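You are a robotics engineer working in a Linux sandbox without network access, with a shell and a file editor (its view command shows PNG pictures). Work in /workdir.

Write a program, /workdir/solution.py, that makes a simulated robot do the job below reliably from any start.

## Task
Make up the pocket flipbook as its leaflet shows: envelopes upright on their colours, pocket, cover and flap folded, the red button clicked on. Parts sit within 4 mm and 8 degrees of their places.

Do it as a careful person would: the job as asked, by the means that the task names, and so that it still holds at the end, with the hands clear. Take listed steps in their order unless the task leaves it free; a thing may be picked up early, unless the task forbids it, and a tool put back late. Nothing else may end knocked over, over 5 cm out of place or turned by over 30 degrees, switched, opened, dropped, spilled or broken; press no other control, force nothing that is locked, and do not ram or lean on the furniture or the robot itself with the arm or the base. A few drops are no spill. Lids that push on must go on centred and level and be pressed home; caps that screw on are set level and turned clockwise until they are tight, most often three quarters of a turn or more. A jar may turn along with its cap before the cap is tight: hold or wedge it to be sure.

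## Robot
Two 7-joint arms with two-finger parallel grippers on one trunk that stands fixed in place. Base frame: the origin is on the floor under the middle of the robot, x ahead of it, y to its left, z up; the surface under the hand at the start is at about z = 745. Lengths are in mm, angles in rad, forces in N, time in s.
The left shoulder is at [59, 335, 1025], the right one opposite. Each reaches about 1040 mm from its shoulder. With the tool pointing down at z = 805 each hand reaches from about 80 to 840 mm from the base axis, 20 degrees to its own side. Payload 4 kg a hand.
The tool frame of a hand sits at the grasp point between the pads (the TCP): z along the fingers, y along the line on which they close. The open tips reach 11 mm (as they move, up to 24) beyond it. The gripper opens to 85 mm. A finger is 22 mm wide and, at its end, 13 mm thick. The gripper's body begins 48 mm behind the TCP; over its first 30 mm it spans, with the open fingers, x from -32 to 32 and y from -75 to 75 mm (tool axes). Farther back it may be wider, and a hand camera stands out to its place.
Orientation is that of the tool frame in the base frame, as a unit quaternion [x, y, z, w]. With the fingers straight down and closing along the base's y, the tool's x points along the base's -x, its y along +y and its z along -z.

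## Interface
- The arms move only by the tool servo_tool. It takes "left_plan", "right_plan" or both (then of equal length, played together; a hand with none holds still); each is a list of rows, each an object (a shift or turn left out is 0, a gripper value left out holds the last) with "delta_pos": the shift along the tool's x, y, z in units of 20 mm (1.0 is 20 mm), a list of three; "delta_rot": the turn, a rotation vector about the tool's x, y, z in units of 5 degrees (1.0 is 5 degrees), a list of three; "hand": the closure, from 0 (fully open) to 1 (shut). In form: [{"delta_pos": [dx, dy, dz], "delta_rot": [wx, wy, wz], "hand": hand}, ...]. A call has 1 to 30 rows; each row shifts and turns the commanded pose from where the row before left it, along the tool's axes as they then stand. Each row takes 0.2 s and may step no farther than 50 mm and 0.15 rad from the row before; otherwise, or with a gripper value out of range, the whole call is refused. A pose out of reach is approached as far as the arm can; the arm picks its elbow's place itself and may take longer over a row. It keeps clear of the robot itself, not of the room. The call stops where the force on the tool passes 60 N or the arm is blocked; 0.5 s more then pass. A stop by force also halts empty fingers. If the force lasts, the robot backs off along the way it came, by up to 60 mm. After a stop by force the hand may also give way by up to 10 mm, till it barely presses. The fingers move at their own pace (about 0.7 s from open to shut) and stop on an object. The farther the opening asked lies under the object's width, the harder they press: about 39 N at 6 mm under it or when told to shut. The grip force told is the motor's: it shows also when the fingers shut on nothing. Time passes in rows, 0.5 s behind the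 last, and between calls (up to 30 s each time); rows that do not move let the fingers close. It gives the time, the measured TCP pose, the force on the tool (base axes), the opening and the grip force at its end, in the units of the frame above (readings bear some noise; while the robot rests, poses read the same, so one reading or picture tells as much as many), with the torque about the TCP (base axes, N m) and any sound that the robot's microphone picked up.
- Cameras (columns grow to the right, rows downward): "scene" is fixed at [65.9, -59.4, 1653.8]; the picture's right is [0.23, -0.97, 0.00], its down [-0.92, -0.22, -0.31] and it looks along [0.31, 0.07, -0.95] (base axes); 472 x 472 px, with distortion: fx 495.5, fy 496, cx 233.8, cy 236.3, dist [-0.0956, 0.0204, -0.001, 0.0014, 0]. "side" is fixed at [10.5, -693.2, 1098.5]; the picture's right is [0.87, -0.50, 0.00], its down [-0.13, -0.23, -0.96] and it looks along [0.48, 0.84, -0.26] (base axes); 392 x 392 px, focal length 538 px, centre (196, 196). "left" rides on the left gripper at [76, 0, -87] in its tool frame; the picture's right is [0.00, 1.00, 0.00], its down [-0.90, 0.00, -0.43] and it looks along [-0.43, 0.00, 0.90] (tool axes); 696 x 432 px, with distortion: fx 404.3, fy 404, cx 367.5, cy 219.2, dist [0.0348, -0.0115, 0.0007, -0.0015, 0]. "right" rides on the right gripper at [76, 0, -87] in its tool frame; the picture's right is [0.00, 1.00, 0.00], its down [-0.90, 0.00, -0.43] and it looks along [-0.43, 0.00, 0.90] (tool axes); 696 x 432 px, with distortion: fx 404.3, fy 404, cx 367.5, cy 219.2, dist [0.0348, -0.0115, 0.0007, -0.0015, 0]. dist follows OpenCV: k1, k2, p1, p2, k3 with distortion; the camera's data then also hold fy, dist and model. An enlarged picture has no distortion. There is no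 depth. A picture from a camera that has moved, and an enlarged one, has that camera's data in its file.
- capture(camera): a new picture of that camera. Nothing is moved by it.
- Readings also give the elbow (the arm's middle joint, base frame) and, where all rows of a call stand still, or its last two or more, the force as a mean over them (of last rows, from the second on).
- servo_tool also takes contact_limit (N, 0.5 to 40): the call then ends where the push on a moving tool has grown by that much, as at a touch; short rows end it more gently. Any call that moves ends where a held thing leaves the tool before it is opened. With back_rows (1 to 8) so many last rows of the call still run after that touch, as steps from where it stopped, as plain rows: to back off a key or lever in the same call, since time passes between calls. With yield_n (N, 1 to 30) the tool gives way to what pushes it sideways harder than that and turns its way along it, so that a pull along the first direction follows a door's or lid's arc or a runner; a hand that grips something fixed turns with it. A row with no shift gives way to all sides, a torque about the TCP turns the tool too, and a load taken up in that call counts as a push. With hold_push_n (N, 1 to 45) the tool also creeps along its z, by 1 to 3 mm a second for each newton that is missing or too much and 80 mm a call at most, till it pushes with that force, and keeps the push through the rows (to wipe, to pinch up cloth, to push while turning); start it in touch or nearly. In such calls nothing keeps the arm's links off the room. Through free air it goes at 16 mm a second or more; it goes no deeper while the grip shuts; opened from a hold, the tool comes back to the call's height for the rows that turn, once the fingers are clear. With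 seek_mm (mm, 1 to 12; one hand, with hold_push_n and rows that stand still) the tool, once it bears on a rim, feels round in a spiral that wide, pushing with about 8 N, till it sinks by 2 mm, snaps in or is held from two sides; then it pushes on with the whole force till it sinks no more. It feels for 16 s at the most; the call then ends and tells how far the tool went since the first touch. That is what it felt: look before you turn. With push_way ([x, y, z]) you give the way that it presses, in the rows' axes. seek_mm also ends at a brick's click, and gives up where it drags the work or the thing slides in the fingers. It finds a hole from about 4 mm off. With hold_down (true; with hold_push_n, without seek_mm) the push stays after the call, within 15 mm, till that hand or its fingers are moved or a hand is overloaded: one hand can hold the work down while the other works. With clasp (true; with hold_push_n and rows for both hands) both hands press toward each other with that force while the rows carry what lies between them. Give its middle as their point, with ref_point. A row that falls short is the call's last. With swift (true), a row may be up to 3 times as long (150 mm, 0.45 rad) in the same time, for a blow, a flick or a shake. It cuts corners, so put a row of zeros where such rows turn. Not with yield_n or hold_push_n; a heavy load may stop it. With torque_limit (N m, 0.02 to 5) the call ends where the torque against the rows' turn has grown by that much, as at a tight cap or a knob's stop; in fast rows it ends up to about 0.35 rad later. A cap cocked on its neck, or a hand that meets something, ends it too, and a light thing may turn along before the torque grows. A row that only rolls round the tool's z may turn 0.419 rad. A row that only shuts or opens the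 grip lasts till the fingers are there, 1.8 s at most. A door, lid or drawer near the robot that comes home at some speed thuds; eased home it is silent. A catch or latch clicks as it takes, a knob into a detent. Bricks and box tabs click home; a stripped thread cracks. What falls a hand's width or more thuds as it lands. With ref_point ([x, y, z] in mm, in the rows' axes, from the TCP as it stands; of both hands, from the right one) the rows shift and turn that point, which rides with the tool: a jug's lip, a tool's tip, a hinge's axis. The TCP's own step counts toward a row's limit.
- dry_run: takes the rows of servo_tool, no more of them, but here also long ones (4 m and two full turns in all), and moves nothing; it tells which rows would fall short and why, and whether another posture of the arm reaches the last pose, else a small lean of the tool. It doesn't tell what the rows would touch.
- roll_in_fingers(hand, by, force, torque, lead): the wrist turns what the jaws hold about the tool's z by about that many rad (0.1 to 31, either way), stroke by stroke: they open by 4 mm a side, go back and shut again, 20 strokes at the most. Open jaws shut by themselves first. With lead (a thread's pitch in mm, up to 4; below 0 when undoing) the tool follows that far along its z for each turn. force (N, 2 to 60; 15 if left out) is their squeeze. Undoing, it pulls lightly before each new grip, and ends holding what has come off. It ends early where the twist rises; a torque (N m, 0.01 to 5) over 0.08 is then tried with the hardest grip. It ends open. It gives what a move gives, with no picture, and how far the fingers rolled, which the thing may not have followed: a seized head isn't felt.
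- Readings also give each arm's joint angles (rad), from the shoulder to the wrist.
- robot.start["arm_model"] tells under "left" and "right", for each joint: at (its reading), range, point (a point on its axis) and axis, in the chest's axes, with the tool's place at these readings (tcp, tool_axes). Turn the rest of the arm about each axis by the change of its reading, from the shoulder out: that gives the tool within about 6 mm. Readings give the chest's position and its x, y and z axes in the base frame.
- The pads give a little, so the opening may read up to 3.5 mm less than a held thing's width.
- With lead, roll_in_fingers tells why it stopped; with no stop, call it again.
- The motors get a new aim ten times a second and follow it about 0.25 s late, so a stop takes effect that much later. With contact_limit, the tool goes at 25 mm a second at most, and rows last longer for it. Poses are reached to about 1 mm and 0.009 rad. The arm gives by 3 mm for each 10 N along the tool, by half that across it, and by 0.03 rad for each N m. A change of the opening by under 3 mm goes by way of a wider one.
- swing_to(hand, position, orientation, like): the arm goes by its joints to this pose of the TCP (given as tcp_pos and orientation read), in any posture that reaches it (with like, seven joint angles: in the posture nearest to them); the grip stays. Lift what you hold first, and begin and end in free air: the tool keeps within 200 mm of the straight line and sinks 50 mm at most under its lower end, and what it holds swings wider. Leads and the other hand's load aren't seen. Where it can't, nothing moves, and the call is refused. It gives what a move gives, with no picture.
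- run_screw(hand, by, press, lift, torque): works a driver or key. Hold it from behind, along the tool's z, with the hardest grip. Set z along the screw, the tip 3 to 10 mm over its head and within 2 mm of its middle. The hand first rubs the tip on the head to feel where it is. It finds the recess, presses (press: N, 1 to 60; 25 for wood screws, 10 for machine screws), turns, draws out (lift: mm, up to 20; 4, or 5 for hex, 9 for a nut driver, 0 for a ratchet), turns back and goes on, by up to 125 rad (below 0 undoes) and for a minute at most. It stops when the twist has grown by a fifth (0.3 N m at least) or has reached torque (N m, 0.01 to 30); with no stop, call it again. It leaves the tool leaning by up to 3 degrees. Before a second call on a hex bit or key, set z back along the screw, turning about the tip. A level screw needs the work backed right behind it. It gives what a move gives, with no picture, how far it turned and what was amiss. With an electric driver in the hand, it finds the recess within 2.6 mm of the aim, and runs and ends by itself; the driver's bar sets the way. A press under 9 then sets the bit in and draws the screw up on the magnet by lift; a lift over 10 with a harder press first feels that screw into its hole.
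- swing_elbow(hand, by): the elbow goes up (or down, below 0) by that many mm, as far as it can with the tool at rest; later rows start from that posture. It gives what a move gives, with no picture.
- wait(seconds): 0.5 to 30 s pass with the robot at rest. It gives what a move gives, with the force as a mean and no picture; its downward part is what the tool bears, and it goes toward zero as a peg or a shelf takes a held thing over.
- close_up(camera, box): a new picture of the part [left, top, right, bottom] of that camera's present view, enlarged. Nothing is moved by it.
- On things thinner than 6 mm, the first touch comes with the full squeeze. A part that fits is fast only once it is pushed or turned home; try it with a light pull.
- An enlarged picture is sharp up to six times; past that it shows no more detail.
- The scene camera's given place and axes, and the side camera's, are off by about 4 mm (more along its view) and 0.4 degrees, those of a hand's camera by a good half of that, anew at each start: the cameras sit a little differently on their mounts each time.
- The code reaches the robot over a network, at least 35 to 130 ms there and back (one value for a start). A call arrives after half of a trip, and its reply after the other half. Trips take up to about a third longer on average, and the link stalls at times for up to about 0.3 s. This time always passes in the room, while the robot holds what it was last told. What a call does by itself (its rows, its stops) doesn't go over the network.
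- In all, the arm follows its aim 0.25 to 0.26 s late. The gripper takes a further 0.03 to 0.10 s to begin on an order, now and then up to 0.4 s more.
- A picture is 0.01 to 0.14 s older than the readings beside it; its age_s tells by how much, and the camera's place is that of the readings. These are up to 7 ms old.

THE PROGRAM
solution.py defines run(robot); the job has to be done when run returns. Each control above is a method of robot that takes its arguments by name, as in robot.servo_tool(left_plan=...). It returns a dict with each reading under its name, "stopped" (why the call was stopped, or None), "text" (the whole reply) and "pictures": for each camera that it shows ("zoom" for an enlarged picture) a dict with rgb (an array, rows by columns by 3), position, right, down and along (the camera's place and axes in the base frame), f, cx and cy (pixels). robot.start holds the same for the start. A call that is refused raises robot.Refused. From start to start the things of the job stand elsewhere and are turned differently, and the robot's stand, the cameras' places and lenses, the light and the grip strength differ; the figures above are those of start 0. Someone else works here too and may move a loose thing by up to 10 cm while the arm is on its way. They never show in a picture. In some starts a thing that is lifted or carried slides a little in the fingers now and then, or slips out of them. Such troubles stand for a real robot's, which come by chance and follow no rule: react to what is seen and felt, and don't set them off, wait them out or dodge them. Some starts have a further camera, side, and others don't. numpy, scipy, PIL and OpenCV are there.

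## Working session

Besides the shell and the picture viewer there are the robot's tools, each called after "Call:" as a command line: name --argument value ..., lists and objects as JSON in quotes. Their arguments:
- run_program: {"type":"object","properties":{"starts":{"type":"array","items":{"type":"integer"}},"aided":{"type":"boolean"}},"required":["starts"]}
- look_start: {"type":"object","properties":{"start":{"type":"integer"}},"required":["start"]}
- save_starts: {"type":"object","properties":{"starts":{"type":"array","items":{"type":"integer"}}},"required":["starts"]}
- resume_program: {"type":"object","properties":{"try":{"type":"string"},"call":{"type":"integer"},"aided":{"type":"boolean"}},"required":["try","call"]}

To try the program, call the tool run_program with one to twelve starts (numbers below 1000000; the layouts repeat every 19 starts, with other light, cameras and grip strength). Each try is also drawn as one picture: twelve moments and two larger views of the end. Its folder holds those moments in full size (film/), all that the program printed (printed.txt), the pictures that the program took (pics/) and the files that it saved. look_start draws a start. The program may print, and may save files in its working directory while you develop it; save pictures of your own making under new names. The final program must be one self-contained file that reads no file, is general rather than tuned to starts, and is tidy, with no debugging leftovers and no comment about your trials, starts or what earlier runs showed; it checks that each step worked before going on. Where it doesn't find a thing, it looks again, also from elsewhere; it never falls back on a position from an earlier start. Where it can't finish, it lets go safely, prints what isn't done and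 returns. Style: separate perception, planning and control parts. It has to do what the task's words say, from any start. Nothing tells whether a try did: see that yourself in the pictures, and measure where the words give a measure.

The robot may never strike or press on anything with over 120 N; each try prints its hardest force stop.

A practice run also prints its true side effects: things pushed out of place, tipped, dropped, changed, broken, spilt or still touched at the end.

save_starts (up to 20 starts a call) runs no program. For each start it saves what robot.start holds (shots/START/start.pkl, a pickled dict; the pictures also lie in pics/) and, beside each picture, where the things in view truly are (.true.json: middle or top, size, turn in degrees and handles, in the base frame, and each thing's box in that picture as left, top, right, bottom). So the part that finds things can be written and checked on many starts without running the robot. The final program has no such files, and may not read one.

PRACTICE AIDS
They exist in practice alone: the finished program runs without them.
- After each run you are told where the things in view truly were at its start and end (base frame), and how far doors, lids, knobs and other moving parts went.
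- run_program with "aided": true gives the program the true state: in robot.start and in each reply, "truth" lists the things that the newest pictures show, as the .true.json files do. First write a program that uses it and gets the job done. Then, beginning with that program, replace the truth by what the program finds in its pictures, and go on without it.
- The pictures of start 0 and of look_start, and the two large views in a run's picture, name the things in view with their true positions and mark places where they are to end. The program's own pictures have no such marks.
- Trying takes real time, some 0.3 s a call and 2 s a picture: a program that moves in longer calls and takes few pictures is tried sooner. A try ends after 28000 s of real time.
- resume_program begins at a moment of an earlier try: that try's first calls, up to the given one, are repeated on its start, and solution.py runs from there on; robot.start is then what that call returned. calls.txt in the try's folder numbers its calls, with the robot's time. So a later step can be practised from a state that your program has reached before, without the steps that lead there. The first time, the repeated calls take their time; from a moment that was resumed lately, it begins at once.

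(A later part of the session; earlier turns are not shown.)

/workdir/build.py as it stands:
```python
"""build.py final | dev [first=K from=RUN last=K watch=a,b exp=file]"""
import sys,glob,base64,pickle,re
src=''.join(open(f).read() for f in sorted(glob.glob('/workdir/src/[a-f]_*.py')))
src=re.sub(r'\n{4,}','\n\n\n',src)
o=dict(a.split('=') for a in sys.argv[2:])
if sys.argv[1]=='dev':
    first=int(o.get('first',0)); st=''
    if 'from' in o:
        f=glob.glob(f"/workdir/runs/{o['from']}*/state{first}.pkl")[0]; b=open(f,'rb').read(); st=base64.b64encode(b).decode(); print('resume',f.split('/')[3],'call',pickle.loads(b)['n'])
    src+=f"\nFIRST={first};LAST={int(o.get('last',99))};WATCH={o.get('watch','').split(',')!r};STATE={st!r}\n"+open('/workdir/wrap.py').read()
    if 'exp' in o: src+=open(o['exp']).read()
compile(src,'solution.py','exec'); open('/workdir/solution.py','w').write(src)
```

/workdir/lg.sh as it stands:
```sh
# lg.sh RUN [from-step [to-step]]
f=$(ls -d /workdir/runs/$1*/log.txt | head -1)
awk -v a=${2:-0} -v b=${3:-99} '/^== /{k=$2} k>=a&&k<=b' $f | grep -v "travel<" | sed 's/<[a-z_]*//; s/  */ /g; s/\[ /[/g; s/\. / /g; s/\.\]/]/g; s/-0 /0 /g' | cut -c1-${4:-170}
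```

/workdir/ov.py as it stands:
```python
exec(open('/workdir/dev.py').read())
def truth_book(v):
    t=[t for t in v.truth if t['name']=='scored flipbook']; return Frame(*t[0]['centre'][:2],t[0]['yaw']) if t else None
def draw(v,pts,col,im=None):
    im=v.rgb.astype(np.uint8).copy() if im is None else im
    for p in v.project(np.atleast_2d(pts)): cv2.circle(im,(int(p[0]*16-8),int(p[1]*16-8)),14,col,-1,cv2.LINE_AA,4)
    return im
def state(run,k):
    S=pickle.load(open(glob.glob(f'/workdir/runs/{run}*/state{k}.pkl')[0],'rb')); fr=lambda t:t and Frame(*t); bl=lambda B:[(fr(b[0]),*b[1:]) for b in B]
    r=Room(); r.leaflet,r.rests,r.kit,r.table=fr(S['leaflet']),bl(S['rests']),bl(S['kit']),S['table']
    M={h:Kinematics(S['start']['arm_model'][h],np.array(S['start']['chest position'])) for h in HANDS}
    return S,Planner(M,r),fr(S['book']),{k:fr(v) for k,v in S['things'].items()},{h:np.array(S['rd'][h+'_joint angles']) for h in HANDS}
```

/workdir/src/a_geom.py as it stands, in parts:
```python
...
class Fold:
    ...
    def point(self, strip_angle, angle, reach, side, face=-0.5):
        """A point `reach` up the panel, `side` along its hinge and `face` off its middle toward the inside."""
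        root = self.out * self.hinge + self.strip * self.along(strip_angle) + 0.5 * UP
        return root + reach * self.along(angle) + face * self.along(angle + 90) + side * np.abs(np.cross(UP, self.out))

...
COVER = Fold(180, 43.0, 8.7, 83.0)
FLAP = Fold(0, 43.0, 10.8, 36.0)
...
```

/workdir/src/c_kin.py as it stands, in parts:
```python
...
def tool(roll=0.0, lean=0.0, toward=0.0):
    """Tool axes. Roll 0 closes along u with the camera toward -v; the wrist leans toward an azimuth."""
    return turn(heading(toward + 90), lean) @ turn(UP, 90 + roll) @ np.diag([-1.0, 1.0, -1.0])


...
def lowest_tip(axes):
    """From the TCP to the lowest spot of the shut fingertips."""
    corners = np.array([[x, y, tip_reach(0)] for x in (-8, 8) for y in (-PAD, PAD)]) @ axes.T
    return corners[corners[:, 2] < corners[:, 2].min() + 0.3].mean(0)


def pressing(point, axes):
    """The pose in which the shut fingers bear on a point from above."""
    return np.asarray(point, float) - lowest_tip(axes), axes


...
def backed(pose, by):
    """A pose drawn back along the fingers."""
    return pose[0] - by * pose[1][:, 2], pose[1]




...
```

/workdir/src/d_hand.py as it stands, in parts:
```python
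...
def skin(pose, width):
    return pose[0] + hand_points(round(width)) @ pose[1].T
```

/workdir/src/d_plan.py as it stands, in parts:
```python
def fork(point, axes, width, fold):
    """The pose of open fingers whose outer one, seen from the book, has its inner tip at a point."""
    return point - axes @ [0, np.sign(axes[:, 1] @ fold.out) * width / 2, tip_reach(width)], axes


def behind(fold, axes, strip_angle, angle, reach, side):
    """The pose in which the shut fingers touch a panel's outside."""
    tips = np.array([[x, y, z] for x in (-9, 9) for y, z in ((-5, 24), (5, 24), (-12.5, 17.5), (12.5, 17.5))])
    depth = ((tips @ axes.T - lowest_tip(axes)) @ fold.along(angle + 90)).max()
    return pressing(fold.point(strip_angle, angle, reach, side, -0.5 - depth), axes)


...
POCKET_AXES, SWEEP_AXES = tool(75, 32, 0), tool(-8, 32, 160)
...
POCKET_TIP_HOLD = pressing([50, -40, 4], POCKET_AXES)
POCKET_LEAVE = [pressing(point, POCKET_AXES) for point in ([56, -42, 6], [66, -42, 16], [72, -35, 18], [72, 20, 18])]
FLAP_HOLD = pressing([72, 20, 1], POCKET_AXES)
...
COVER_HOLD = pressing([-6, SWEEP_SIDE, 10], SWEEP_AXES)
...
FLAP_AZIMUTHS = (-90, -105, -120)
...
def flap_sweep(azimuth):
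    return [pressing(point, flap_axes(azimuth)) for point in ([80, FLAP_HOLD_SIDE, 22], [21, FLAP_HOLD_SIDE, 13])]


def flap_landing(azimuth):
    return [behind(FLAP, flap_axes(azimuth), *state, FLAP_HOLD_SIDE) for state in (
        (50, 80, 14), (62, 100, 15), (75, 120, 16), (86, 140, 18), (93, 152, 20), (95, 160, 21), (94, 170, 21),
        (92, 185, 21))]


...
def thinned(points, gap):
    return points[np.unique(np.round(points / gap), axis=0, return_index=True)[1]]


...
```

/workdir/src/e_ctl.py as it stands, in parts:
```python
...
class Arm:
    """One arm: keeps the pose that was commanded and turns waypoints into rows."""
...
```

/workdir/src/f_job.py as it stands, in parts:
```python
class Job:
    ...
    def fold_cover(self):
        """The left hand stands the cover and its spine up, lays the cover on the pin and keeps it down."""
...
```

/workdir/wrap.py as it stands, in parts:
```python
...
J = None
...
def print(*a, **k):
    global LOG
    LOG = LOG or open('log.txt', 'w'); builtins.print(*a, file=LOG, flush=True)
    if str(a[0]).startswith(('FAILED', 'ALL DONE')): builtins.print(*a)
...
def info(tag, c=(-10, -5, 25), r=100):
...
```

```bash
cd /workdir
cat > t22.py <<'E'
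exec(open('ov.py').read())
def dist(Ls,Rs):
    T=cKDTree(np.vstack([skin(p,w) for p,w in Ls])); return min(T.query(skin(p,w))[0].min() for p,w in Rs)
def flapposes(side):
    crease=fork(np.array([95.5, side, 0]), tool(0, 8, 0), 24, FLAP)
    arc=[((crease[0]+[-12,0,0]+a,crease[1]),24) for a in FLAP.arc(8,70,4)]
    fk=[(fork(FLAP.point(*s,side),tool(0,25,0),36,FLAP),36) for s in ((45, 88, 12), (65, 108, 13), (85, 125, 14),(98, 140, 14.5))]
    return arc+fk+[(backed(fk[-1][0],45),36)]
def report(axes,side,r=28,fside=-22):
    st=((50, 80, 103), (50, 55, 100), (50, 52, 66), (50, 70, 54), (55, 90, 52),(62, 105, 52), (72, 125, 48), (84, 145, 41), (92, 158, 37),(94, 162, 37))
    sweep=[(behind(COVER,axes,*s,side),0) for s in st]; land=[(behind(COVER,axes,*s,side),0) for s in ((94,162,37),(95,167,r),(95,181,r))]
    hold=[(pressing([-43+r+k,side,9.5],axes),0) for k in (-4,4)]
    print(f'side {side} fside {fside} tip {lowest_tip(axes)-24*axes[:,2]}', 'pocket %.0f leave %.0f fork %.0f'%(dist(sweep,[(POCKET_TIP_HOLD,0)]),dist(land,[(p,0) for p in POCKET_LEAVE+[FLAP_HOLD]]),dist(hold,flapposes(fside))),
      'land',[round(dist(hold,[(p,0) for p in flap_landing(a)])) for a in FLAP_AZIMUTHS], 'ext', (skin(hold[0][0],0)[skin(hold[0][0],0)[:,2]<28][:,0].max()-(-47+r)).round(1))
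report(SWEEP_AXES,36,37); report(SWEEP_AXES,36)
for ax in ((-8,32,160),(-20,32,160),(-35,32,160),(-30,32,140),(-45,32,150),(-45,35,135),(-20,36,180),(-15,36,175),(0,32,180)):
    print(ax)
    for side,fs in ((36,-22),(3,-22),(3,-32)): report(tool(*ax),side,28,fs)
E
python t22.py
```

```text
side 36 fside -22 tip [-4.05  8.4  -4.17] pocket 41 leave 42 fork 18 land [41, 36, 18] ext 13.7
side 36 fside -22 tip [-4.05  8.4  -4.17] pocket 41 leave 42 fork 21 land [43, 41, 20] ext 13.7
(-8, 32, 160)
side 36 fside -22 tip [-4.05  8.4  -4.17] pocket 41 leave 42 fork 21 land [43, 41, 20] ext 13.7
side 3 fside -22 tip [-4.05  8.4  -4.17] pocket 27 leave 34 fork 0 land [16, 16, 5] ext 13.7
side 3 fside -32 tip [-4.05  8.4  -4.17] pocket 27 leave 34 fork 1 land [16, 16, 5] ext 13.7
(-20, 32, 160)
side 36 fside -22 tip [-5.06  1.84 -3.36] pocket 40 leave 42 fork 13 land [48, 46, 25] ext 15.9
side 3 fside -22 tip [-5.06  1.84 -3.36] pocket 28 leave 35 fork 0 land [21, 20, 4] ext 15.9
side 3 fside -32 tip [-5.06  1.84 -3.36] pocket 28 leave 35 fork 1 land [21, 20, 4] ext 15.9
(-35, 32, 160)
side 36 fside -22 tip [-8.62 -3.34 -4.35] pocket 41 leave 41 fork 5 land [51, 51, 37] ext 20.1
side 3 fside -22 tip [-8.62 -3.34 -4.35] pocket 26 leave 33 fork 0 land [23, 22, 15] ext 20.1
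side 3 fside -32 tip [-8.62 -3.34 -4.35] pocket 26 leave 33 fork 0 land [23, 22, 15] ext 20.1
(-30, 32, 140)
side 36 fside -22 tip [-0.61  9.36 -4.05] pocket 41 leave 41 fork 8 land [44, 45, 44] ext 13.5
side 3 fside -22 tip [-0.61  9.36 -4.05] pocket 26 leave 33 fork 1 land [21, 21, 12] ext 13.5
side 3 fside -32 tip [-0.61  9.36 -4.05] pocket 26 leave 33 fork 0 land [21, 21, 12] ext 13.5
(-45, 32, 150)
side 36 fside -22 tip [-9.07 -1.79 -4.35] pocket 40 leave 43 fork 3 land [51, 50, 43] ext 21.0
side 3 fside -22 tip [-9.07 -1.79 -4.35] pocket 28 leave 34 fork 0 land [24, 21, 13] ext 21.0
side 3 fside -32 tip [-9.07 -1.79 -4.35] pocket 28 leave 34 fork 0 land [24, 21, 13] ext 21.0
(-45, 35, 135)
side 36 fside -22 tip [-3.68  3.68 -3.64] pocket 46 leave 46 fork 10 land [50, 51, 48] ext 16.3
side 3 fside -22 tip [-3.68  3.68 -3.64] pocket 31 leave 37 fork 0 land [25, 24, 16] ext 16.3
side 3 fside -32 tip [-3.68  3.68 -3.64] pocket 31 leave 37 fork 0 land [25, 24, 16] ext 16.3
(-20, 36, 180)
side 36 fside -22 tip [-7.04 -5.35 -5.12] pocket 41 leave 46 fork 6 land [47, 27, 10] ext 14.9
side 3 fside -22 tip [-7.04 -5.35 -5.12] pocket 31 leave 37 fork 0 land [23, 15, 2] ext 14.9
side 3 fside -32 tip [-7.04 -5.35 -5.12] pocket 31 leave 37 fork 1 land [23, 15, 2] ext 14.9
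(-15, 36, 175)
side 36 fside -22 tip [-6.75 -6.21 -4.49] pocket 44 leave 48 fork 17 land [52, 32, 12] ext 15.5
side 3 fside -22 tip [-6.75 -6.21 -4.49] pocket 33 leave 40 fork 0 land [24, 15, 2] ext 15.5
side 3 fside -32 tip [-6.75 -6.21 -4.49] pocket 33 leave 40 fork 0 land [24, 15, 2] ext 15.5
(0, 32, 180)
side 36 fside -22 tip [-5.39  0.   -3.36] pocket 44 leave 42 fork 18 land [38, 20, 2] ext 13.0
side 3 fside -22 tip [-5.39  0.   -3.36] pocket 27 leave 33 fork 0 land [17, 1, 1] ext 13.0
side 3 fside -32 tip [-5.39  0.   -3.36] pocket 27 leave 33 fork 2 land [17, 1, 1] ext 13.0
```

```bash
cd /workdir && cat > exp_h.py <<'E'
def experiment(J):
    global COVER_ROUND, COVER_SWEEP, COVER_LAND
    AX, SIDE = tool(*VAR[0]), VAR[1]
    COVER_ROUND, COVER_SWEEP, COVER_LAND = (
        [behind(COVER, AX, *state, SIDE) for state in way] for way in (
            ((50, 80, 103), (50, 55, 100), (50, 52, 66), (50, 70, 54), (55, 90, 52)),
            ((62, 105, 52), (66, 115, 50), (72, 125, 48), (78, 135, 45), (84, 145, 41), (88, 152, 39), (92, 158, 37), (94, 162, 37)),
            ((94, 162, 29), (95, 175, 29), (95, 189, 29))))
    _p = Arm.press
    def p(self, force, *a, **k):
        if force == 12 and k.get('stay'):
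            for f in (7, 8, 9, 10, 11, 12, 14, 16, 19, 22, 26):
                _p(self, f, lead=6); info(f'force{f}')
                if any(t['centre'][2] in (749, 750) for t in INFO if 'hook' in t['name']): break
        else: _p(self, force, *a, **k)
    Arm.press = p
    print('== 7 x'); J.fold_cover()
VAR = ((-8, 32, 160), 36)
E
python build.py dev first=7 from=066_start74 exp=exp_h.py watch=land,seat
```

```text
resume 066_start74 call 198
```

Call:
resume_program --try "066_start74" --call 198 --aided true

```text
start 74: the program ran to its end; ended at 398 s after 35 calls; force stops 0; side effects: folio cover is still touched; folio flap is still touched; picture: runs/068_start74/film.png
truly, at the start (base frame, mm): scored flipbook middle [437.0, -16.0, 755.0], turned -104.0 degrees; hook-backed envelope middle [440.0, 177.0, 759.0], turned -70.0 degrees; hook-backed envelope middle [452.0, -202.0, 759.0], turned -75.0 degrees; hook-backed envelope middle [535.0, -180.0, 759.0], turned -75.0 degrees; hook-backed envelope middle [360.0, 147.0, 759.0], turned -70.0 degrees; closure button middle [317.0, -11.0, 751.0], turned 150.0 degrees; snowy roof middle [472.0, 298.0, 775.0], turned -90.0 degrees; envelope rest middle [493.0, -191.0, 751.0], turned 15.0 degrees; window wall middle [569.0, 330.0, 780.0], turned -90.0 degrees; tall fir half middle [631.0, 310.0, 797.0], turned -90.0 degrees; envelope rest middle [400.0, 162.0, 751.0], turned 20.0 degrees; scored flipbook cover middle [459.0, 75.0, 751.0], turned to 6.9 degrees (shut 90.0, open 0.0); battery tea light middle [370.0, 305.0, 763.0], turned -90.0 degrees; gable wall middle [631.0, 394.0, 806.0], turned -90.0 degrees; short fir half middle [569.0, 414.0, 785.0], turned -90.0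 degrees; scored flipbook closure flap middle [420.0, -84.0, 752.0], turned to 22.0 degrees (shut 90.0, open 0.0)
truly, at the end (base frame, mm): scored flipbook middle [437.0, -21.0, 755.0], turned -103.0 degrees; hook-backed envelope middle [468.0, -28.0, 750.0], turned 77.0 degrees; hook-backed envelope middle [406.0, -14.0, 752.0], turned 77.0 degrees; hook-backed envelope middle [467.0, -27.0, 748.0], turned -103.0 degrees; hook-backed envelope middle [407.0, -14.0, 748.0], turned -103.0 degrees; closure button middle [541.0, 46.0, 751.0], turned 154.0 degrees; scored flipbook closure flap middle [421.0, -91.0, 746.0], turned to -0.0 degrees (shut 90.0, open 0.0); scored flipbook wing middle [426.0, -68.0, 746.0], turned to 0.0 degrees (shut 90.0, open 0.0); scored flipbook spine middle [446.0, 20.0, 750.0], turned to 99.8 degrees (shut 90.0, open 0.0); scored flipbook cover middle [437.0, -21.0, 754.0], turned to 80.4 degrees (shut 90.0, open 0.0); scored flipbook pocket middle [389.0, -21.0, 750.0], turned to 108.0 degrees (shut 90.0, open 0.0); scored flipbook gusset middle [378.0, -7.0, 748.0], turned to 71.3 degrees (shut 90.0, open 0.0); envelope rest middle [493.0, -191.0, 751.0], turned 15.0 degrees; envelope rest middle [400.0, 162.0, 751.0], turned 20.0 degrees; pocket flipbook leaflet middle [710.0, 7.0, 878.0], turned -88.0 degrees; snowy roof middle [472.0, 298.0, 775.0], turned -90.0 degrees
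truly, parts that move: scored flipbook cover turns from 90 (shut) to 0 (open) degrees: 6.9 at the start, 3.9 to 80.5 on the way, 80.4 at the end; scored flipbook closure flap turns from 90 (shut) to 0 (open) degrees: 22 at the start, 0 to 22 on the way, -0 at the end; scored flipbook pocket turns from 90 (shut) to 0 (open) degrees: 103.9 at the start, 88.3 to 108 on the way, 108 at the end; scored flipbook gusset turns from 90 (shut) to 0 (open) degrees: 77.1 at the start, 60.6 to 77.1 on the way, 71.3 at the end; scored flipbook wing turns from 90 (shut) to 0 (open) degrees: 0.6 at the start, -2.1 to 0.6 on the way, 0 at the end; scored flipbook spine turns from 90 (shut) to 0 (open) degrees: 0.5 at the start, 0.5 to 99.8 on the way, 99.8 at the end
```

```bash
cd /workdir && sh lg.sh 068 7 7 200 | tail -32; sed -i 's/^VAR = .*/VAR = ((-20, 32, 160), 36)/' exp_h.py; python build.py dev first=7 from=066_start74 exp=exp_h.py watch=land,seat
```

```text
== 7 x
 202 crease l touch True [-108.4 29.3 5.7] F [1 0 1] w64.7/0
 203 p l press [-102.1 29.9 5.4] F [-6 -1 1] w65.3/3
 204 p l press [-36.1 29.8 78.2] F [-1 0 -0] w64.4/0
 206 pinch_cover l follow False [-121 29.6 20.7] F [0 0 -0] w50.4/0
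 207 pinch_cover l follow False [-54.4 30.2 55.4] F [0 0 0] w50.4/0
 208 pinch_cover l grip [-53.9 29.8 51.7] F [-1 1 -0] w4.1/44
 209 fold_cover l follow False [-39.5 29.8 56.7] F [-1 0 1] w4.1/45
 212 hold r touch True [50.5 -39.7 2.8] F [1 0 1] w0.1/33
 213 p r press [50.6 -39.7 1.6] F [3 0 14] w0.1/33
 214 fold_cover l grip [-39.4 29.8 58.1] F [0 0 -1] w39.6/0
 216 fold_cover l follow False [-61.1 35.5 59.2] F [0 0 0] w0.0/36
 217 fold_cover l follow False [-7.3 36.2 19.9] F [0 0 1] w0.0/36
 219 fold_cover r follow False [72.6 21.3 14.9] F [1 0 0] w0.1/33
 220 hold r touch True [72.1 20.7 2.6] F [-1 0 1] w0.1/33
 221 p r press [72.4 20.8 1.6] F [3 -1 14] w0.1/35
 222 land l follow True [-13.5 35.9 10.8] F [0 0 2] w0.0/36
 # follow g71 p108 s100 c80 w0 f0 [4.4 -2.1 0 ] 0.7 0 (r41.4 v31.8 n1.0 t-0) (r41.9 v-32.8 n1.0 t-0)
 225 p l press [-13.3 35.9 9.9] F [-1 -2 6] w0.0/36
 # press g71 p108 s100 c80 w0 f0 [4.4 -2.1 0 ] 0.7 0 (r41.4 v31.8 n2.0 t-0) (r41.9 v-32.8 n2.0 t-0)
 228 p l press [-13.2 36 9.7] F [-1 -1 8] w0.0/36
 # force7 g71 p108 s100 c80 w0 f0 [4.4 -2.1 0 ] 0.7 0 (r41.4 v31.8 n2.0 t-0) (r41.7 v-31.8 n2.0 t-0)
 231 p l press [-13.3 36.1 9.7] F [-2 -1 8] w0.0/37
 # force8 g71 p108 s100 c80 w0 f0 [4.4 -2.1 0 ] 0.7 0 (r41.4 v31.8 n3.9 t-0) (r41.7 v-31.8 n1.9 t-0)
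resume 066_start74 call 198
```

Call:
resume_program --try "066_start74" --call 198 --aided true

```text
start 74: the program ran to its end; ended at 411 s after 53 calls; force stops 0; side effects: folio cover is still touched; folio flap is still touched; picture: runs/069_start74/film.png
truly, at the start (base frame, mm): scored flipbook middle [437.0, -16.0, 755.0], turned -104.0 degrees; hook-backed envelope middle [440.0, 177.0, 759.0], turned -70.0 degrees; hook-backed envelope middle [452.0, -202.0, 759.0], turned -75.0 degrees; hook-backed envelope middle [535.0, -180.0, 759.0], turned -75.0 degrees; hook-backed envelope middle [360.0, 147.0, 759.0], turned -70.0 degrees; closure button middle [317.0, -11.0, 751.0], turned 150.0 degrees; snowy roof middle [472.0, 298.0, 775.0], turned -90.0 degrees; envelope rest middle [493.0, -191.0, 751.0], turned 15.0 degrees; window wall middle [569.0, 330.0, 780.0], turned -90.0 degrees; tall fir half middle [631.0, 310.0, 797.0], turned -90.0 degrees; envelope rest middle [400.0, 162.0, 751.0], turned 20.0 degrees; scored flipbook cover middle [459.0, 75.0, 751.0], turned to 6.9 degrees (shut 90.0, open 0.0); battery tea light middle [370.0, 305.0, 763.0], turned -90.0 degrees; gable wall middle [631.0, 394.0, 806.0], turned -90.0 degrees; short fir half middle [569.0, 414.0, 785.0], turned -90.0 degrees; scored flipbook closure flap middle [420.0, -84.0, 752.0], turned to 22.0 degrees (shut 90.0, open 0.0)
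truly, at the end (base frame, mm): scored flipbook middle [438.0, -20.0, 754.0], turned -104.0 degrees; hook-backed envelope middle [469.0, -27.0, 750.0], turned 76.0 degrees; hook-backed envelope middle [407.0, -13.0, 752.0], turned 76.0 degrees; hook-backed envelope middle [468.0, -26.0, 748.0], turned -104.0 degrees; hook-backed envelope middle [408.0, -13.0, 748.0], turned -103.0 degrees; closure button middle [541.0, 46.0, 751.0], turned 154.0 degrees; scored flipbook closure flap middle [421.0, -90.0, 746.0], turned to -0.4 degrees (shut 90.0, open 0.0); scored flipbook wing middle [426.0, -67.0, 746.0], turned to 0.3 degrees (shut 90.0, open 0.0); scored flipbook spine middle [448.0, 21.0, 750.0], turned to 100.0 degrees (shut 90.0, open 0.0); scored flipbook cover middle [438.0, -20.0, 754.0], turned to 80.2 degrees (shut 90.0, open 0.0); scored flipbook pocket middle [390.0, -20.0, 750.0], turned to 108.1 degrees (shut 90.0, open 0.0); scored flipbook gusset middle [379.0, -6.0, 748.0], turned to 71.2 degrees (shut 90.0, open 0.0); envelope rest middle [493.0, -191.0, 751.0], turned 15.0 degrees; envelope rest middle [400.0, 162.0, 751.0], turned 20.0 degrees; pocket flipbook leaflet middle [710.0, 7.0, 878.0], turned -88.0 degrees; snowy roof middle [472.0, 298.0, 775.0], turned -90.0 degrees
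truly, parts that move: scored flipbook cover turns from 90 (shut) to 0 (open) degrees: 6.9 at the start, 3.9 to 80.4 on the way, 80.2 at the end; scored flipbook closure flap turns from 90 (shut) to 0 (open) degrees: 22 at the start, -0.4 to 22 on the way, -0.4 at the end; scored flipbook pocket turns from 90 (shut) to 0 (open) degrees: 103.9 at the start, 88 to 108.1 on the way, 108.1 at the end; scored flipbook gusset turns from 90 (shut) to 0 (open) degrees: 77.1 at the start, 59.6 to 77.1 on the way, 71.2 at the end; scored flipbook wing turns from 90 (shut) to 0 (open) degrees: 0.6 at the start, -1.8 to 0.6 on the way, 0.3 at the end; scored flipbook spine turns from 90 (shut) to 0 (open) degrees: 0.5 at the start, 0.5 to 100.9 on the way, 100 at the end
```

```bash
cd /workdir && sh lg.sh 069 7 7 200 | tail -n +16; sed -i 's/^VAR = .*/VAR = ((-8, 32, 160), 60)/' exp_h.py; python build.py dev first=7 from=066_start74 exp=exp_h.py watch=land,seat
```

```text
 221 p r press [72.1 20.8 1.5] F [4 -1 14] w0.1/35
 222 land l follow True [-14 36 13.2] F [0 0 0] w0.2/36
 # follow g67 p103 s101 c74 w0 f0 [3.4 -2.3 0 ] 0.7 0 (r41.2 v31.8 n1.9 t0) (r42.7 v-32.5 n2.0 t0)
 225 p l press [-14.1 36.7 10.5] F [-1 -2 4] w0.2/36
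 # press g71 p108 s100 c80 w0 f0 [3.4 -2.3 0 ] 0.7 0 (r41.4 v31.8 n1.9 t-0) (r41.9 v-32.8 n1.9 t-0)
 228 p l press [-14.1 36.8 10.3] F [-1 -1 7] w0.2/36
 # force7 g71 p108 s100 c80 w0 f0 [3.4 -2.3 0 ] 0.7 0 (r41.4 v31.8 n1.9 t-0) (r41.7 v-31.8 n1.9 t-0)
 231 p l press [-14 37 10.2] F [-3 -1 7] w0.2/36
 # force8 g71 p108 s100 c80 w0 f0 [3.4 -2.3 0 ] 0.7 0 (r41.4 v31.8 n1.9 t-0) (r41.7 v-31.8 n1.9 t-0)
 234 p l press [-14.2 37.1 9.6] F [-2 -2 10] w0.2/36
 # force9 g71 p108 s100 c80 w0 f0 [3.4 -2.3 -1 ] 0.7 0 (r41.4 v31.8 n2.0 t-0) (r41.7 v-31.8 n2.0 t-0)
 237 p l press [-14.1 37.3 9.6] F [-2 -3 10] w0.2/36
 # force10 g71 p108 s100 c80 w0 f0 [3.4 -2.3 -1 ] 0.7 0 (r41.4 v31.8 n2.0 t-0) (r41.7 v-31.8 n2.0 t-0)
 240 p l press [-14 37.3 9.6] F [-3 -1 11] w0.2/36
 # force11 g71 p108 s100 c80 w0 f0 [3.4 -2.3 -1 ] 0.7 0 (r41.4 v31.8 n1.9 t-0) (r41.7 v-31.8 n1.9 t-0)
 243 p l press [-14.1 37.5 9.3] F [-4 -1 13] w0.2/36
 # force12 g71 p108 s100 c80 w0 f0 [3.4 -2.3 -1 ] 0.7 0 (r41.4 v31.8 n2.0 t-0) (r41.7 v-31.8 n2.0 t-0)
 246 p l press [-14 37.6 9.2] F [-4 -1 13] w0.2/36
 # force14 g71 p108 s100 c80 w0 f0 [3.4 -2.3 -1 ] -0.3 0 (r40.8 v31.8 n2.0 t-0) (r42.2 v-31.8 n2.0 t-0)
 249 p l press [-14 37.9 9.2] F [-5 -2 16] w0.2/37
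 # force16 g71 p108 s100 c80 w0 f0 [3.2 -1.3 -1 ] -0.3 0 (r40.8 v31.8 n3.9 t-0) (r42.2 v-31.8 n1.9 t-0)
resume 066_start74 call 198
```

Call:
resume_program --try "066_start74" --call 198 --aided true

```text
start 74: the program ran to its end; ended at 408 s after 50 calls; force stops 0; side effects: folio cover is still touched; folio flap is still touched; picture: runs/070_start74/film.png
truly, at the start (base frame, mm): scored flipbook middle [437.0, -16.0, 755.0], turned -104.0 degrees; hook-backed envelope middle [440.0, 177.0, 759.0], turned -70.0 degrees; hook-backed envelope middle [452.0, -202.0, 759.0], turned -75.0 degrees; hook-backed envelope middle [535.0, -180.0, 759.0], turned -75.0 degrees; hook-backed envelope middle [360.0, 147.0, 759.0], turned -70.0 degrees; closure button middle [317.0, -11.0, 751.0], turned 150.0 degrees; snowy roof middle [472.0, 298.0, 775.0], turned -90.0 degrees; envelope rest middle [493.0, -191.0, 751.0], turned 15.0 degrees; window wall middle [569.0, 330.0, 780.0], turned -90.0 degrees; tall fir half middle [631.0, 310.0, 797.0], turned -90.0 degrees; envelope rest middle [400.0, 162.0, 751.0], turned 20.0 degrees; scored flipbook cover middle [459.0, 75.0, 751.0], turned to 6.9 degrees (shut 90.0, open 0.0); battery tea light middle [370.0, 305.0, 763.0], turned -90.0 degrees; gable wall middle [631.0, 394.0, 806.0], turned -90.0 degrees; short fir half middle [569.0, 414.0, 785.0], turned -90.0 degrees; scored flipbook closure flap middle [420.0, -84.0, 752.0], turned to 22.0 degrees (shut 90.0, open 0.0)
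truly, at the end (base frame, mm): scored flipbook middle [436.0, -21.0, 754.0], turned -104.0 degrees; hook-backed envelope middle [468.0, -26.0, 750.0], turned 76.0 degrees; hook-backed envelope middle [406.0, -11.0, 752.0], turned 76.0 degrees; hook-backed envelope middle [467.0, -27.0, 748.0], turned -104.0 degrees; hook-backed envelope middle [407.0, -14.0, 748.0], turned -103.0 degrees; closure button middle [541.0, 46.0, 751.0], turned 154.0 degrees; scored flipbook closure flap middle [420.0, -91.0, 746.0], turned to -0.2 degrees (shut 90.0, open 0.0); scored flipbook wing middle [425.0, -68.0, 746.0], turned to 0.1 degrees (shut 90.0, open 0.0); scored flipbook spine middle [447.0, 21.0, 750.0], turned to 85.1 degrees (shut 90.0, open 0.0); scored flipbook cover middle [437.0, -19.0, 754.0], turned to 95.1 degrees (shut 90.0, open 0.0); scored flipbook pocket middle [389.0, -21.0, 750.0], turned to 108.2 degrees (shut 90.0, open 0.0); scored flipbook gusset middle [377.0, -7.0, 748.0], turned to 71.2 degrees (shut 90.0, open 0.0); envelope rest middle [493.0, -191.0, 751.0], turned 15.0 degrees; envelope rest middle [400.0, 162.0, 751.0], turned 20.0 degrees; pocket flipbook leaflet middle [710.0, 7.0, 878.0], turned -88.0 degrees; snowy roof middle [472.0, 298.0, 775.0], turned -90.0 degrees
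truly, parts that move: scored flipbook cover turns from 90 (shut) to 0 (open) degrees: 6.9 at the start, 3.9 to 95.6 on the way, 95.1 at the end; scored flipbook closure flap turns from 90 (shut) to 0 (open) degrees: 22 at the start, -0.2 to 22 on the way, -0.2 at the end; scored flipbook pocket turns from 90 (shut) to 0 (open) degrees: 103.9 at the start, 84.6 to 108.2 on the way, 108.2 at the end; scored flipbook gusset turns from 90 (shut) to 0 (open) degrees: 77.1 at the start, 58 to 77.1 on the way, 71.2 at the end; scored flipbook wing turns from 90 (shut) to 0 (open) degrees: 0.6 at the start, -2.4 to 0.6 on the way, 0.1 at the end; scored flipbook spine turns from 90 (shut) to 0 (open) degrees: 0.5 at the start, 0.5 to 85.2 on the way, 85.1 at the end
```

```bash
cd /workdir && sh lg.sh 070 7 7 200 | tail -n +16
```

```text
 221 p r press [72.6 21 1.6] F [3 -2 14] w0.1/34
 222 land l follow True [-14.4 59.3 13.6] F [0 0 1] w0.0/36
 # follow g66 p99 s82 c90 w0 f0 [4.6 -3 0 ] 0.7 0 (r41.3 v31.1 n1.8 t-0) (r41.6 v-32.5 n1.8 t-0)
 225 p l press [-13.5 59.7 9.2] F [0 -1 6] w0.0/36
 # press g71 p108 s85 c96 w0 f0 [4.6 -3 0 ] 0.7 0 (r41.7 v31.3 n2.0 t-0) (r42.0 v-32.2 n1.0 t-0)
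 228 p l press [-13.5 59.8 8.8] F [-1 -1 7] w0.0/36
 # force7 g71 p108 s85 c96 w0 f0 [4.6 -3 0 ] 0.7 0 (r41.7 v31.3 n2.0 t-0) (r42.0 v-32.2 n1.0 t-0)
 231 p l press [-13.4 59.9 8.7] F [-2 -1 8] w0.0/36
 # force8 g71 p108 s85 c96 w0 f0 [4.6 -3 0 ] 0.7 0 (r41.7 v31.3 n2.0 t-0) (r42.0 v-32.2 n2.0 t-0)
 234 p l press [-13.5 60.4 9 ] F [-1 -1 9] w0.0/36
 # force9 g71 p108 s85 c95 w0 f0 [4.6 -3 0 ] 0.7 0 (r41.5 v32.3 n2.0 t-0) (r41.8 v-31.3 n2.0 t-0)
 237 p l press [-13.4 60.5 8.8] F [-1 0 10] w0.0/36
 # force10 g71 p108 s85 c95 w0 f0 [4.6 -3 -1 ] 0.7 0 (r41.5 v32.3 n1.9 t-0) (r40.8 v-31.5 n2.0 t-0)
 240 p l press [-13.4 60.6 8.7] F [-1 1 10] w0.0/37
 # force11 g71 p108 s85 c95 w0 f0 [4.6 -3 -1 ] -0.3 0 (r40.9 v32.3 n2.0 t-0) (r41.3 v-31.5 n2.0 t-0)
 243 p l press [-13.4 60.7 8.6] F [0 0 12] w0.0/36
 # force12 g71 p108 s85 c95 w0 f0 [4.6 -3 -1 ] -0.3 0 (r40.9 v32.3 n2.0 t-0) (r41.3 v-31.5 n2.0 t-0)
 246 p l press [-13.3 60.5 8.2] F [-2 -1 14] w0.0/36
 # force14 g71 p108 s85 c95 w0 f0 [4.6 -3 -1 ] -0.3 0 (r40.9 v32.3 n4.0 t-0) (r41.3 v-31.5 n2.0 t-0)
```

```bash
cd /workdir
cat > t23.py <<'E'
exec(open('t22.py').read().split('report(SWEEP')[0])
def cloud(Rs): return cKDTree(thinned(np.vstack([skin(p,w) for p,w in Rs]),3))
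Tp=cloud([(POCKET_TIP_HOLD,0)]); Tl=cloud([(p,0) for p in POCKET_LEAVE+[FLAP_HOLD]]); Tf={s:cloud(flapposes(s)) for s in (-22,-30)}; Ta={a:cloud([(p,0) for p in flap_landing(a)+flap_sweep(a)]) for a in FLAP_AZIMUTHS}
q=lambda T,P: min(60,T.query(P,distance_upper_bound=60)[0].min())
out=[]
for roll,lean,az in product(range(-100,101,10),(28,34,40),range(110,231,10)):
    axes=tool(roll,lean,az); sx,sy=axes[2,0],axes[2,1]
    if min(abs(sx),abs(sy))<0.15 or abs(sy)>0.6: continue
    r=27; hold=np.vstack([skin(pressing([-43+r+k,0,9.5],axes),0)[::2] for k in (-4,4)])
    P=skin(pressing([-43+r+3,0,9.5],axes),0); ext=P[P[:,2]<30][:,0].max()
    f=[q(Tf[s],hold) for s in Tf]; la=[q(Ta[a],hold) for a in Ta]
    if max(f)<10 or la[1]<10: continue
    sweep=np.vstack([skin(behind(COVER,axes,*s,0),0)[::2] for s in ((55, 90, 52),(72, 125, 48), (84, 145, 41),(94, 162, 37))])
    out.append((min(max(f),la[1],q(Tp,sweep)),roll,lean,az,np.round([sx,sy],2),np.round(f),np.round(la),round(q(Tp,sweep)),round(q(Tl,hold)),round(ext),round(hold[:,1].max())))
for o in sorted(out,key=lambda o:-o[0])[:30]: print(*o[1:])
P=skin(COVER_HOLD,0); print(P[:,1].max())
E
time python t23.py
```

```text
20 40 140 [ 0.56 -0.32] [ 7. 13.] [19. 19. 18.] 43 49 3 194
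10 40 130 [ 0.56 -0.32] [ 6. 12.] [19. 19. 20.] 43 46 3 221
20 40 150 [ 0.49 -0.41] [ 6. 12.] [19. 18.  9.] 42 49 1 162
30 40 160 [ 0.49 -0.41] [ 6. 12.] [19. 13.  1.] 42 48 3 127
0 40 110 [ 0.6  -0.22] [ 5. 11.] [19. 19. 19.] 36 27 5 257
10 40 140 [ 0.49 -0.41] [ 5. 11.] [19. 19. 17.] 43 49 1 193
20 40 160 [ 0.41 -0.49] [ 4. 11.] [18. 15.  6.] 42 48 1 125
30 40 150 [ 0.56 -0.32] [ 8. 10.] [19. 20. 11.] 42 48 3 163
50 40 120 [0.6  0.22] [ 3. 10.] [20. 20. 18.] 43 41 2 239
0 40 120 [ 0.56 -0.32] [ 5. 10.] [20. 19. 20.] 39 38 3 241
10 34 140 [ 0.43 -0.36] [ 3. 10.] [18. 14.  3.] 39 43 3 174
0 34 120 [ 0.48 -0.28] [ 3. 10.] [18. 17. 13.] 31 33 4 216
146.17382506833118
real	0m21.687s
user	0m20.666s
sys	0m0.167s
```

```bash
cd /workdir && cat > t23.py <<'E'
exec(open('t22.py').read().split('report(SWEEP')[0])
for ax in ((0,32,180),(-6,32,174),(-10,32,170),(-6,28,174),(-6,36,174)):
    print(ax)
    for side in (36,42): report(tool(*ax),side,28,-22)
E
python t23.py; grep -h book_place runs/066*/log.txt runs/059*/log.txt runs/055*/log.txt; sed -n 1,200p mock.py
```

```text
(0, 32, 180)
side 36 fside -22 tip [-5.39  0.   -3.36] pocket 44 leave 42 fork 18 land [38, 20, 2] ext 13.0
side 42 fside -22 tip [-5.39  0.   -3.36] pocket 48 leave 43 fork 18 land [38, 25, 5] ext 13.0
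(-6, 32, 174)
side 36 fside -22 tip [-5.36  0.56 -3.36] pocket 42 leave 43 fork 21 land [47, 28, 7] ext 14.0
side 42 fside -22 tip [-5.36  0.56 -3.36] pocket 46 leave 44 fork 25 land [48, 32, 12] ext 14.0
(-10, 32, 170)
side 36 fside -22 tip [-5.3   0.94 -3.36] pocket 41 leave 43 fork 19 land [49, 32, 12] ext 14.7
side 42 fside -22 tip [-5.3   0.94 -3.36] pocket 45 leave 44 fork 24 land [54, 37, 17] ext 14.7
(-6, 28, 174)
side 36 fside -22 tip [-5.58  0.59 -2.98] pocket 38 leave 38 fork 18 land [40, 27, 7] ext 15.1
side 42 fside -22 tip [-5.58  0.59 -2.98] pocket 43 leave 39 fork 18 land [41, 32, 12] ext 15.1
(-6, 36, 174)
side 36 fside -22 tip [-5.11  0.54 -3.73] pocket 46 leave 48 fork 22 land [48, 28, 8] ext 12.9
side 42 fside -22 tip [-5.11  0.54 -3.73] pocket 50 leave 49 fork 28 land [53, 33, 13] ext 12.9
 book_place [0. 0.] 0 -90 0.0
 book_place [15. 30.] -20 -120 0.0
 book_place [-6.  3.] 0 -120 0.0
 book_place [9. 0.] 0 -105 0.0
 book_place [0. 0.] 0 -105 0.0
 book_place [0. 0.] 0 -90 0.0
 book_place [0. 0.] 0 -105 1.3
 book_place [24. 21.] -8 -120 0.0
 book_place [-15.   3.] -8 -105 0.0
 book_place [-3.  3.] 8 -105 0.0
 book_place [0. 0.] 0 -90 0.0
 book_place [-12.   0.] 0 -105 0.0
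 book_place [-12.  -0.] 0 -90 0.0
 book_place [0. 0.] 0 -90 0.0
 book_place [-18.  33.] 8 -105 0.3
 book_place [9. 0.] 0 -90 0.0
 book_place [24. 15.] 0 -105 0.0
 book_place [ 0. 12.] 8 -105 0.0
 book_place [0. 0.] 0 -90 0.5
 book_place [-15.  33.] 10 -105 0.6
 book_place [ 6. -0.] 0 -90 0.0
 book_place [-21.   3.] 0 -105 0.0
 book_place [12. 30.] -20 -120 0.0
 book_place [-6.  3.] 0 -120 0.0
 book_place [0. 0.] 0 -90 0.0
 book_place [-0.  9.] 0 -105 0.0
"""kinematic dry run of the whole job: mock.py seed layouts..."""
exec(open('t11.py').read().split("if __name__")[0])
import sys
from multiprocessing import Pool
class Rob:
    class Refused(Exception): pass
    def __init__(r,start): r.start=start
def setq(a,q):
    p,R=a.model.forward(q)[:2]; n=a.name
    a.readings.update({n+'_tcp_pos':p,n+'_orientation':Rotation.from_matrix(R).as_quat(),n+'_joint angles':q})
def moveto(a,pose):
    q=a.joints; p0,R0=a.pos,a.rot; sp=Rotation.from_matrix(R0.T@pose[1]).as_rotvec(); n=int(max(np.linalg.norm(pose[0]-p0)/25,np.linalg.norm(sp)/.15))+1
    for k in range(1,n+1): q=a.model.refined(q,(p0+(pose[0]-p0)*k/n,R0@Rotation.from_rotvec(sp*k/n).as_matrix()))
    setq(a,q); a.aim,a.aim_rot=pose
    e=min((q-a.model.range[:,0]).min(),(a.model.range[:,1]-q).min())
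    if e<-0.05: W.append(f'{STEP[:9]}:{a.name[0]} limit j{np.argmin(np.minimum(q-a.model.range[:,0],a.model.range[:,1]-q))+1} {e:.2f}')
def follow(a,way,width=None,**k):
    for p in way: moveto(a,p)
    if width is not None: a.grip(width)
    return False
Arm.follow=follow
Arm.settle=lambda a,pose,**k: moveto(a,pose)
Arm.grip=lambda a,w: a.readings.update({a.name+'_gripper_width':max(w,4)})
Arm.touch=lambda a,by,*r: (moveto(a,(a.aim+by*0.4,a.aim_rot)),setattr(a,'clicked',True),True)[2]
Arm.press=lambda a,f,way=None,along=(),turned=0,**k: len(along) and moveto(a,(a.aim+along[-1],turn(UP,turned)@a.aim_rot))
Arm.holds=lambda a,w: True
def swing(a,pose,q): setq(a,q); a.aim,a.aim_rot=pose; N[0]+=1; return True
Arm.swing=swing
class FV:
    free=np.ones(1)
    def hide(s,*a): pass
Eyes.view=lambda *a,**k: FV()
Finder.see=Finder.see_book=Finder.still_there=lambda *a: True
Job.envelope_offset=lambda *a:0; Job.seat=lambda *a:True
find_snowflake=lambda *a:None; find_pin=lambda v,n,r:n; measure_button=lambda v,g,**k:g
shows_book_shut=shows_pocket_folded=lambda *a:True
def one(arg):
    global W,N,STEP
    seed,i=arg; rng=np.random.default_rng(seed*100+i); W=[];N=[0]; STEP='survey'
    l,r=room(i); J=Job(Rob(pickle.load(open(f'shots/{i}/start.pkl','rb')))); F=J.finder
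    F.book=l['book']; F.things={n:l[n] for n in LABELS}; J.room.leaflet=r.leaflet.moved(*rng.normal(0,2*(seed>0),2)); t=time.time()
    if seed>0:
        while True:
            b=Frame(*(l['button'].origin+rng.uniform(30,100)*heading(rng.uniform(0,360)))[:2],0)
            if r.gap(b.at([[0,0,3]]),open_book_blocks(l['book'])+envelope_blocks([l[c] for c in COLOURS])+r.kit)>14 and r.overhang(b.origin)<30: break
        F.things['button']=b
    b0=F.things['button']
    try:
        for a in J.body.arms.values(): J.body.park(a)
        for a in J.body.arms.values():
            for p in calibration_poses(a.model.outward,0): J.body.travel(a,[F.book.pose(p)],FULL_OPEN)
            J.body.park(a)
        for n in LABELS: F.find(n)
        J.room.furnish(F.book,[F.things[c] for c in COLOURS],F.things['button'])
        for STEP,f in J.steps()[1:]: f()
        o='ok'
    except Failed as e: o=f'FAILED {STEP}: {e}'
    return f"{seed}/{i} {o} swings {N[0]} btn {np.round(l['book'].local(b0.origin)[:2])}->{np.round(F.book.local(F.things['button'].origin)[:2])} {time.time()-t:.0f}s {sorted(set(W))[-4:]}"
cv2.setNumThreads(1)
with Pool(2) as P:
    for o in P.imap(one,[(int(sys.argv[1]),int(i)) for i in sys.argv[2:] or range(19)]): print(o,flush=True)
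```

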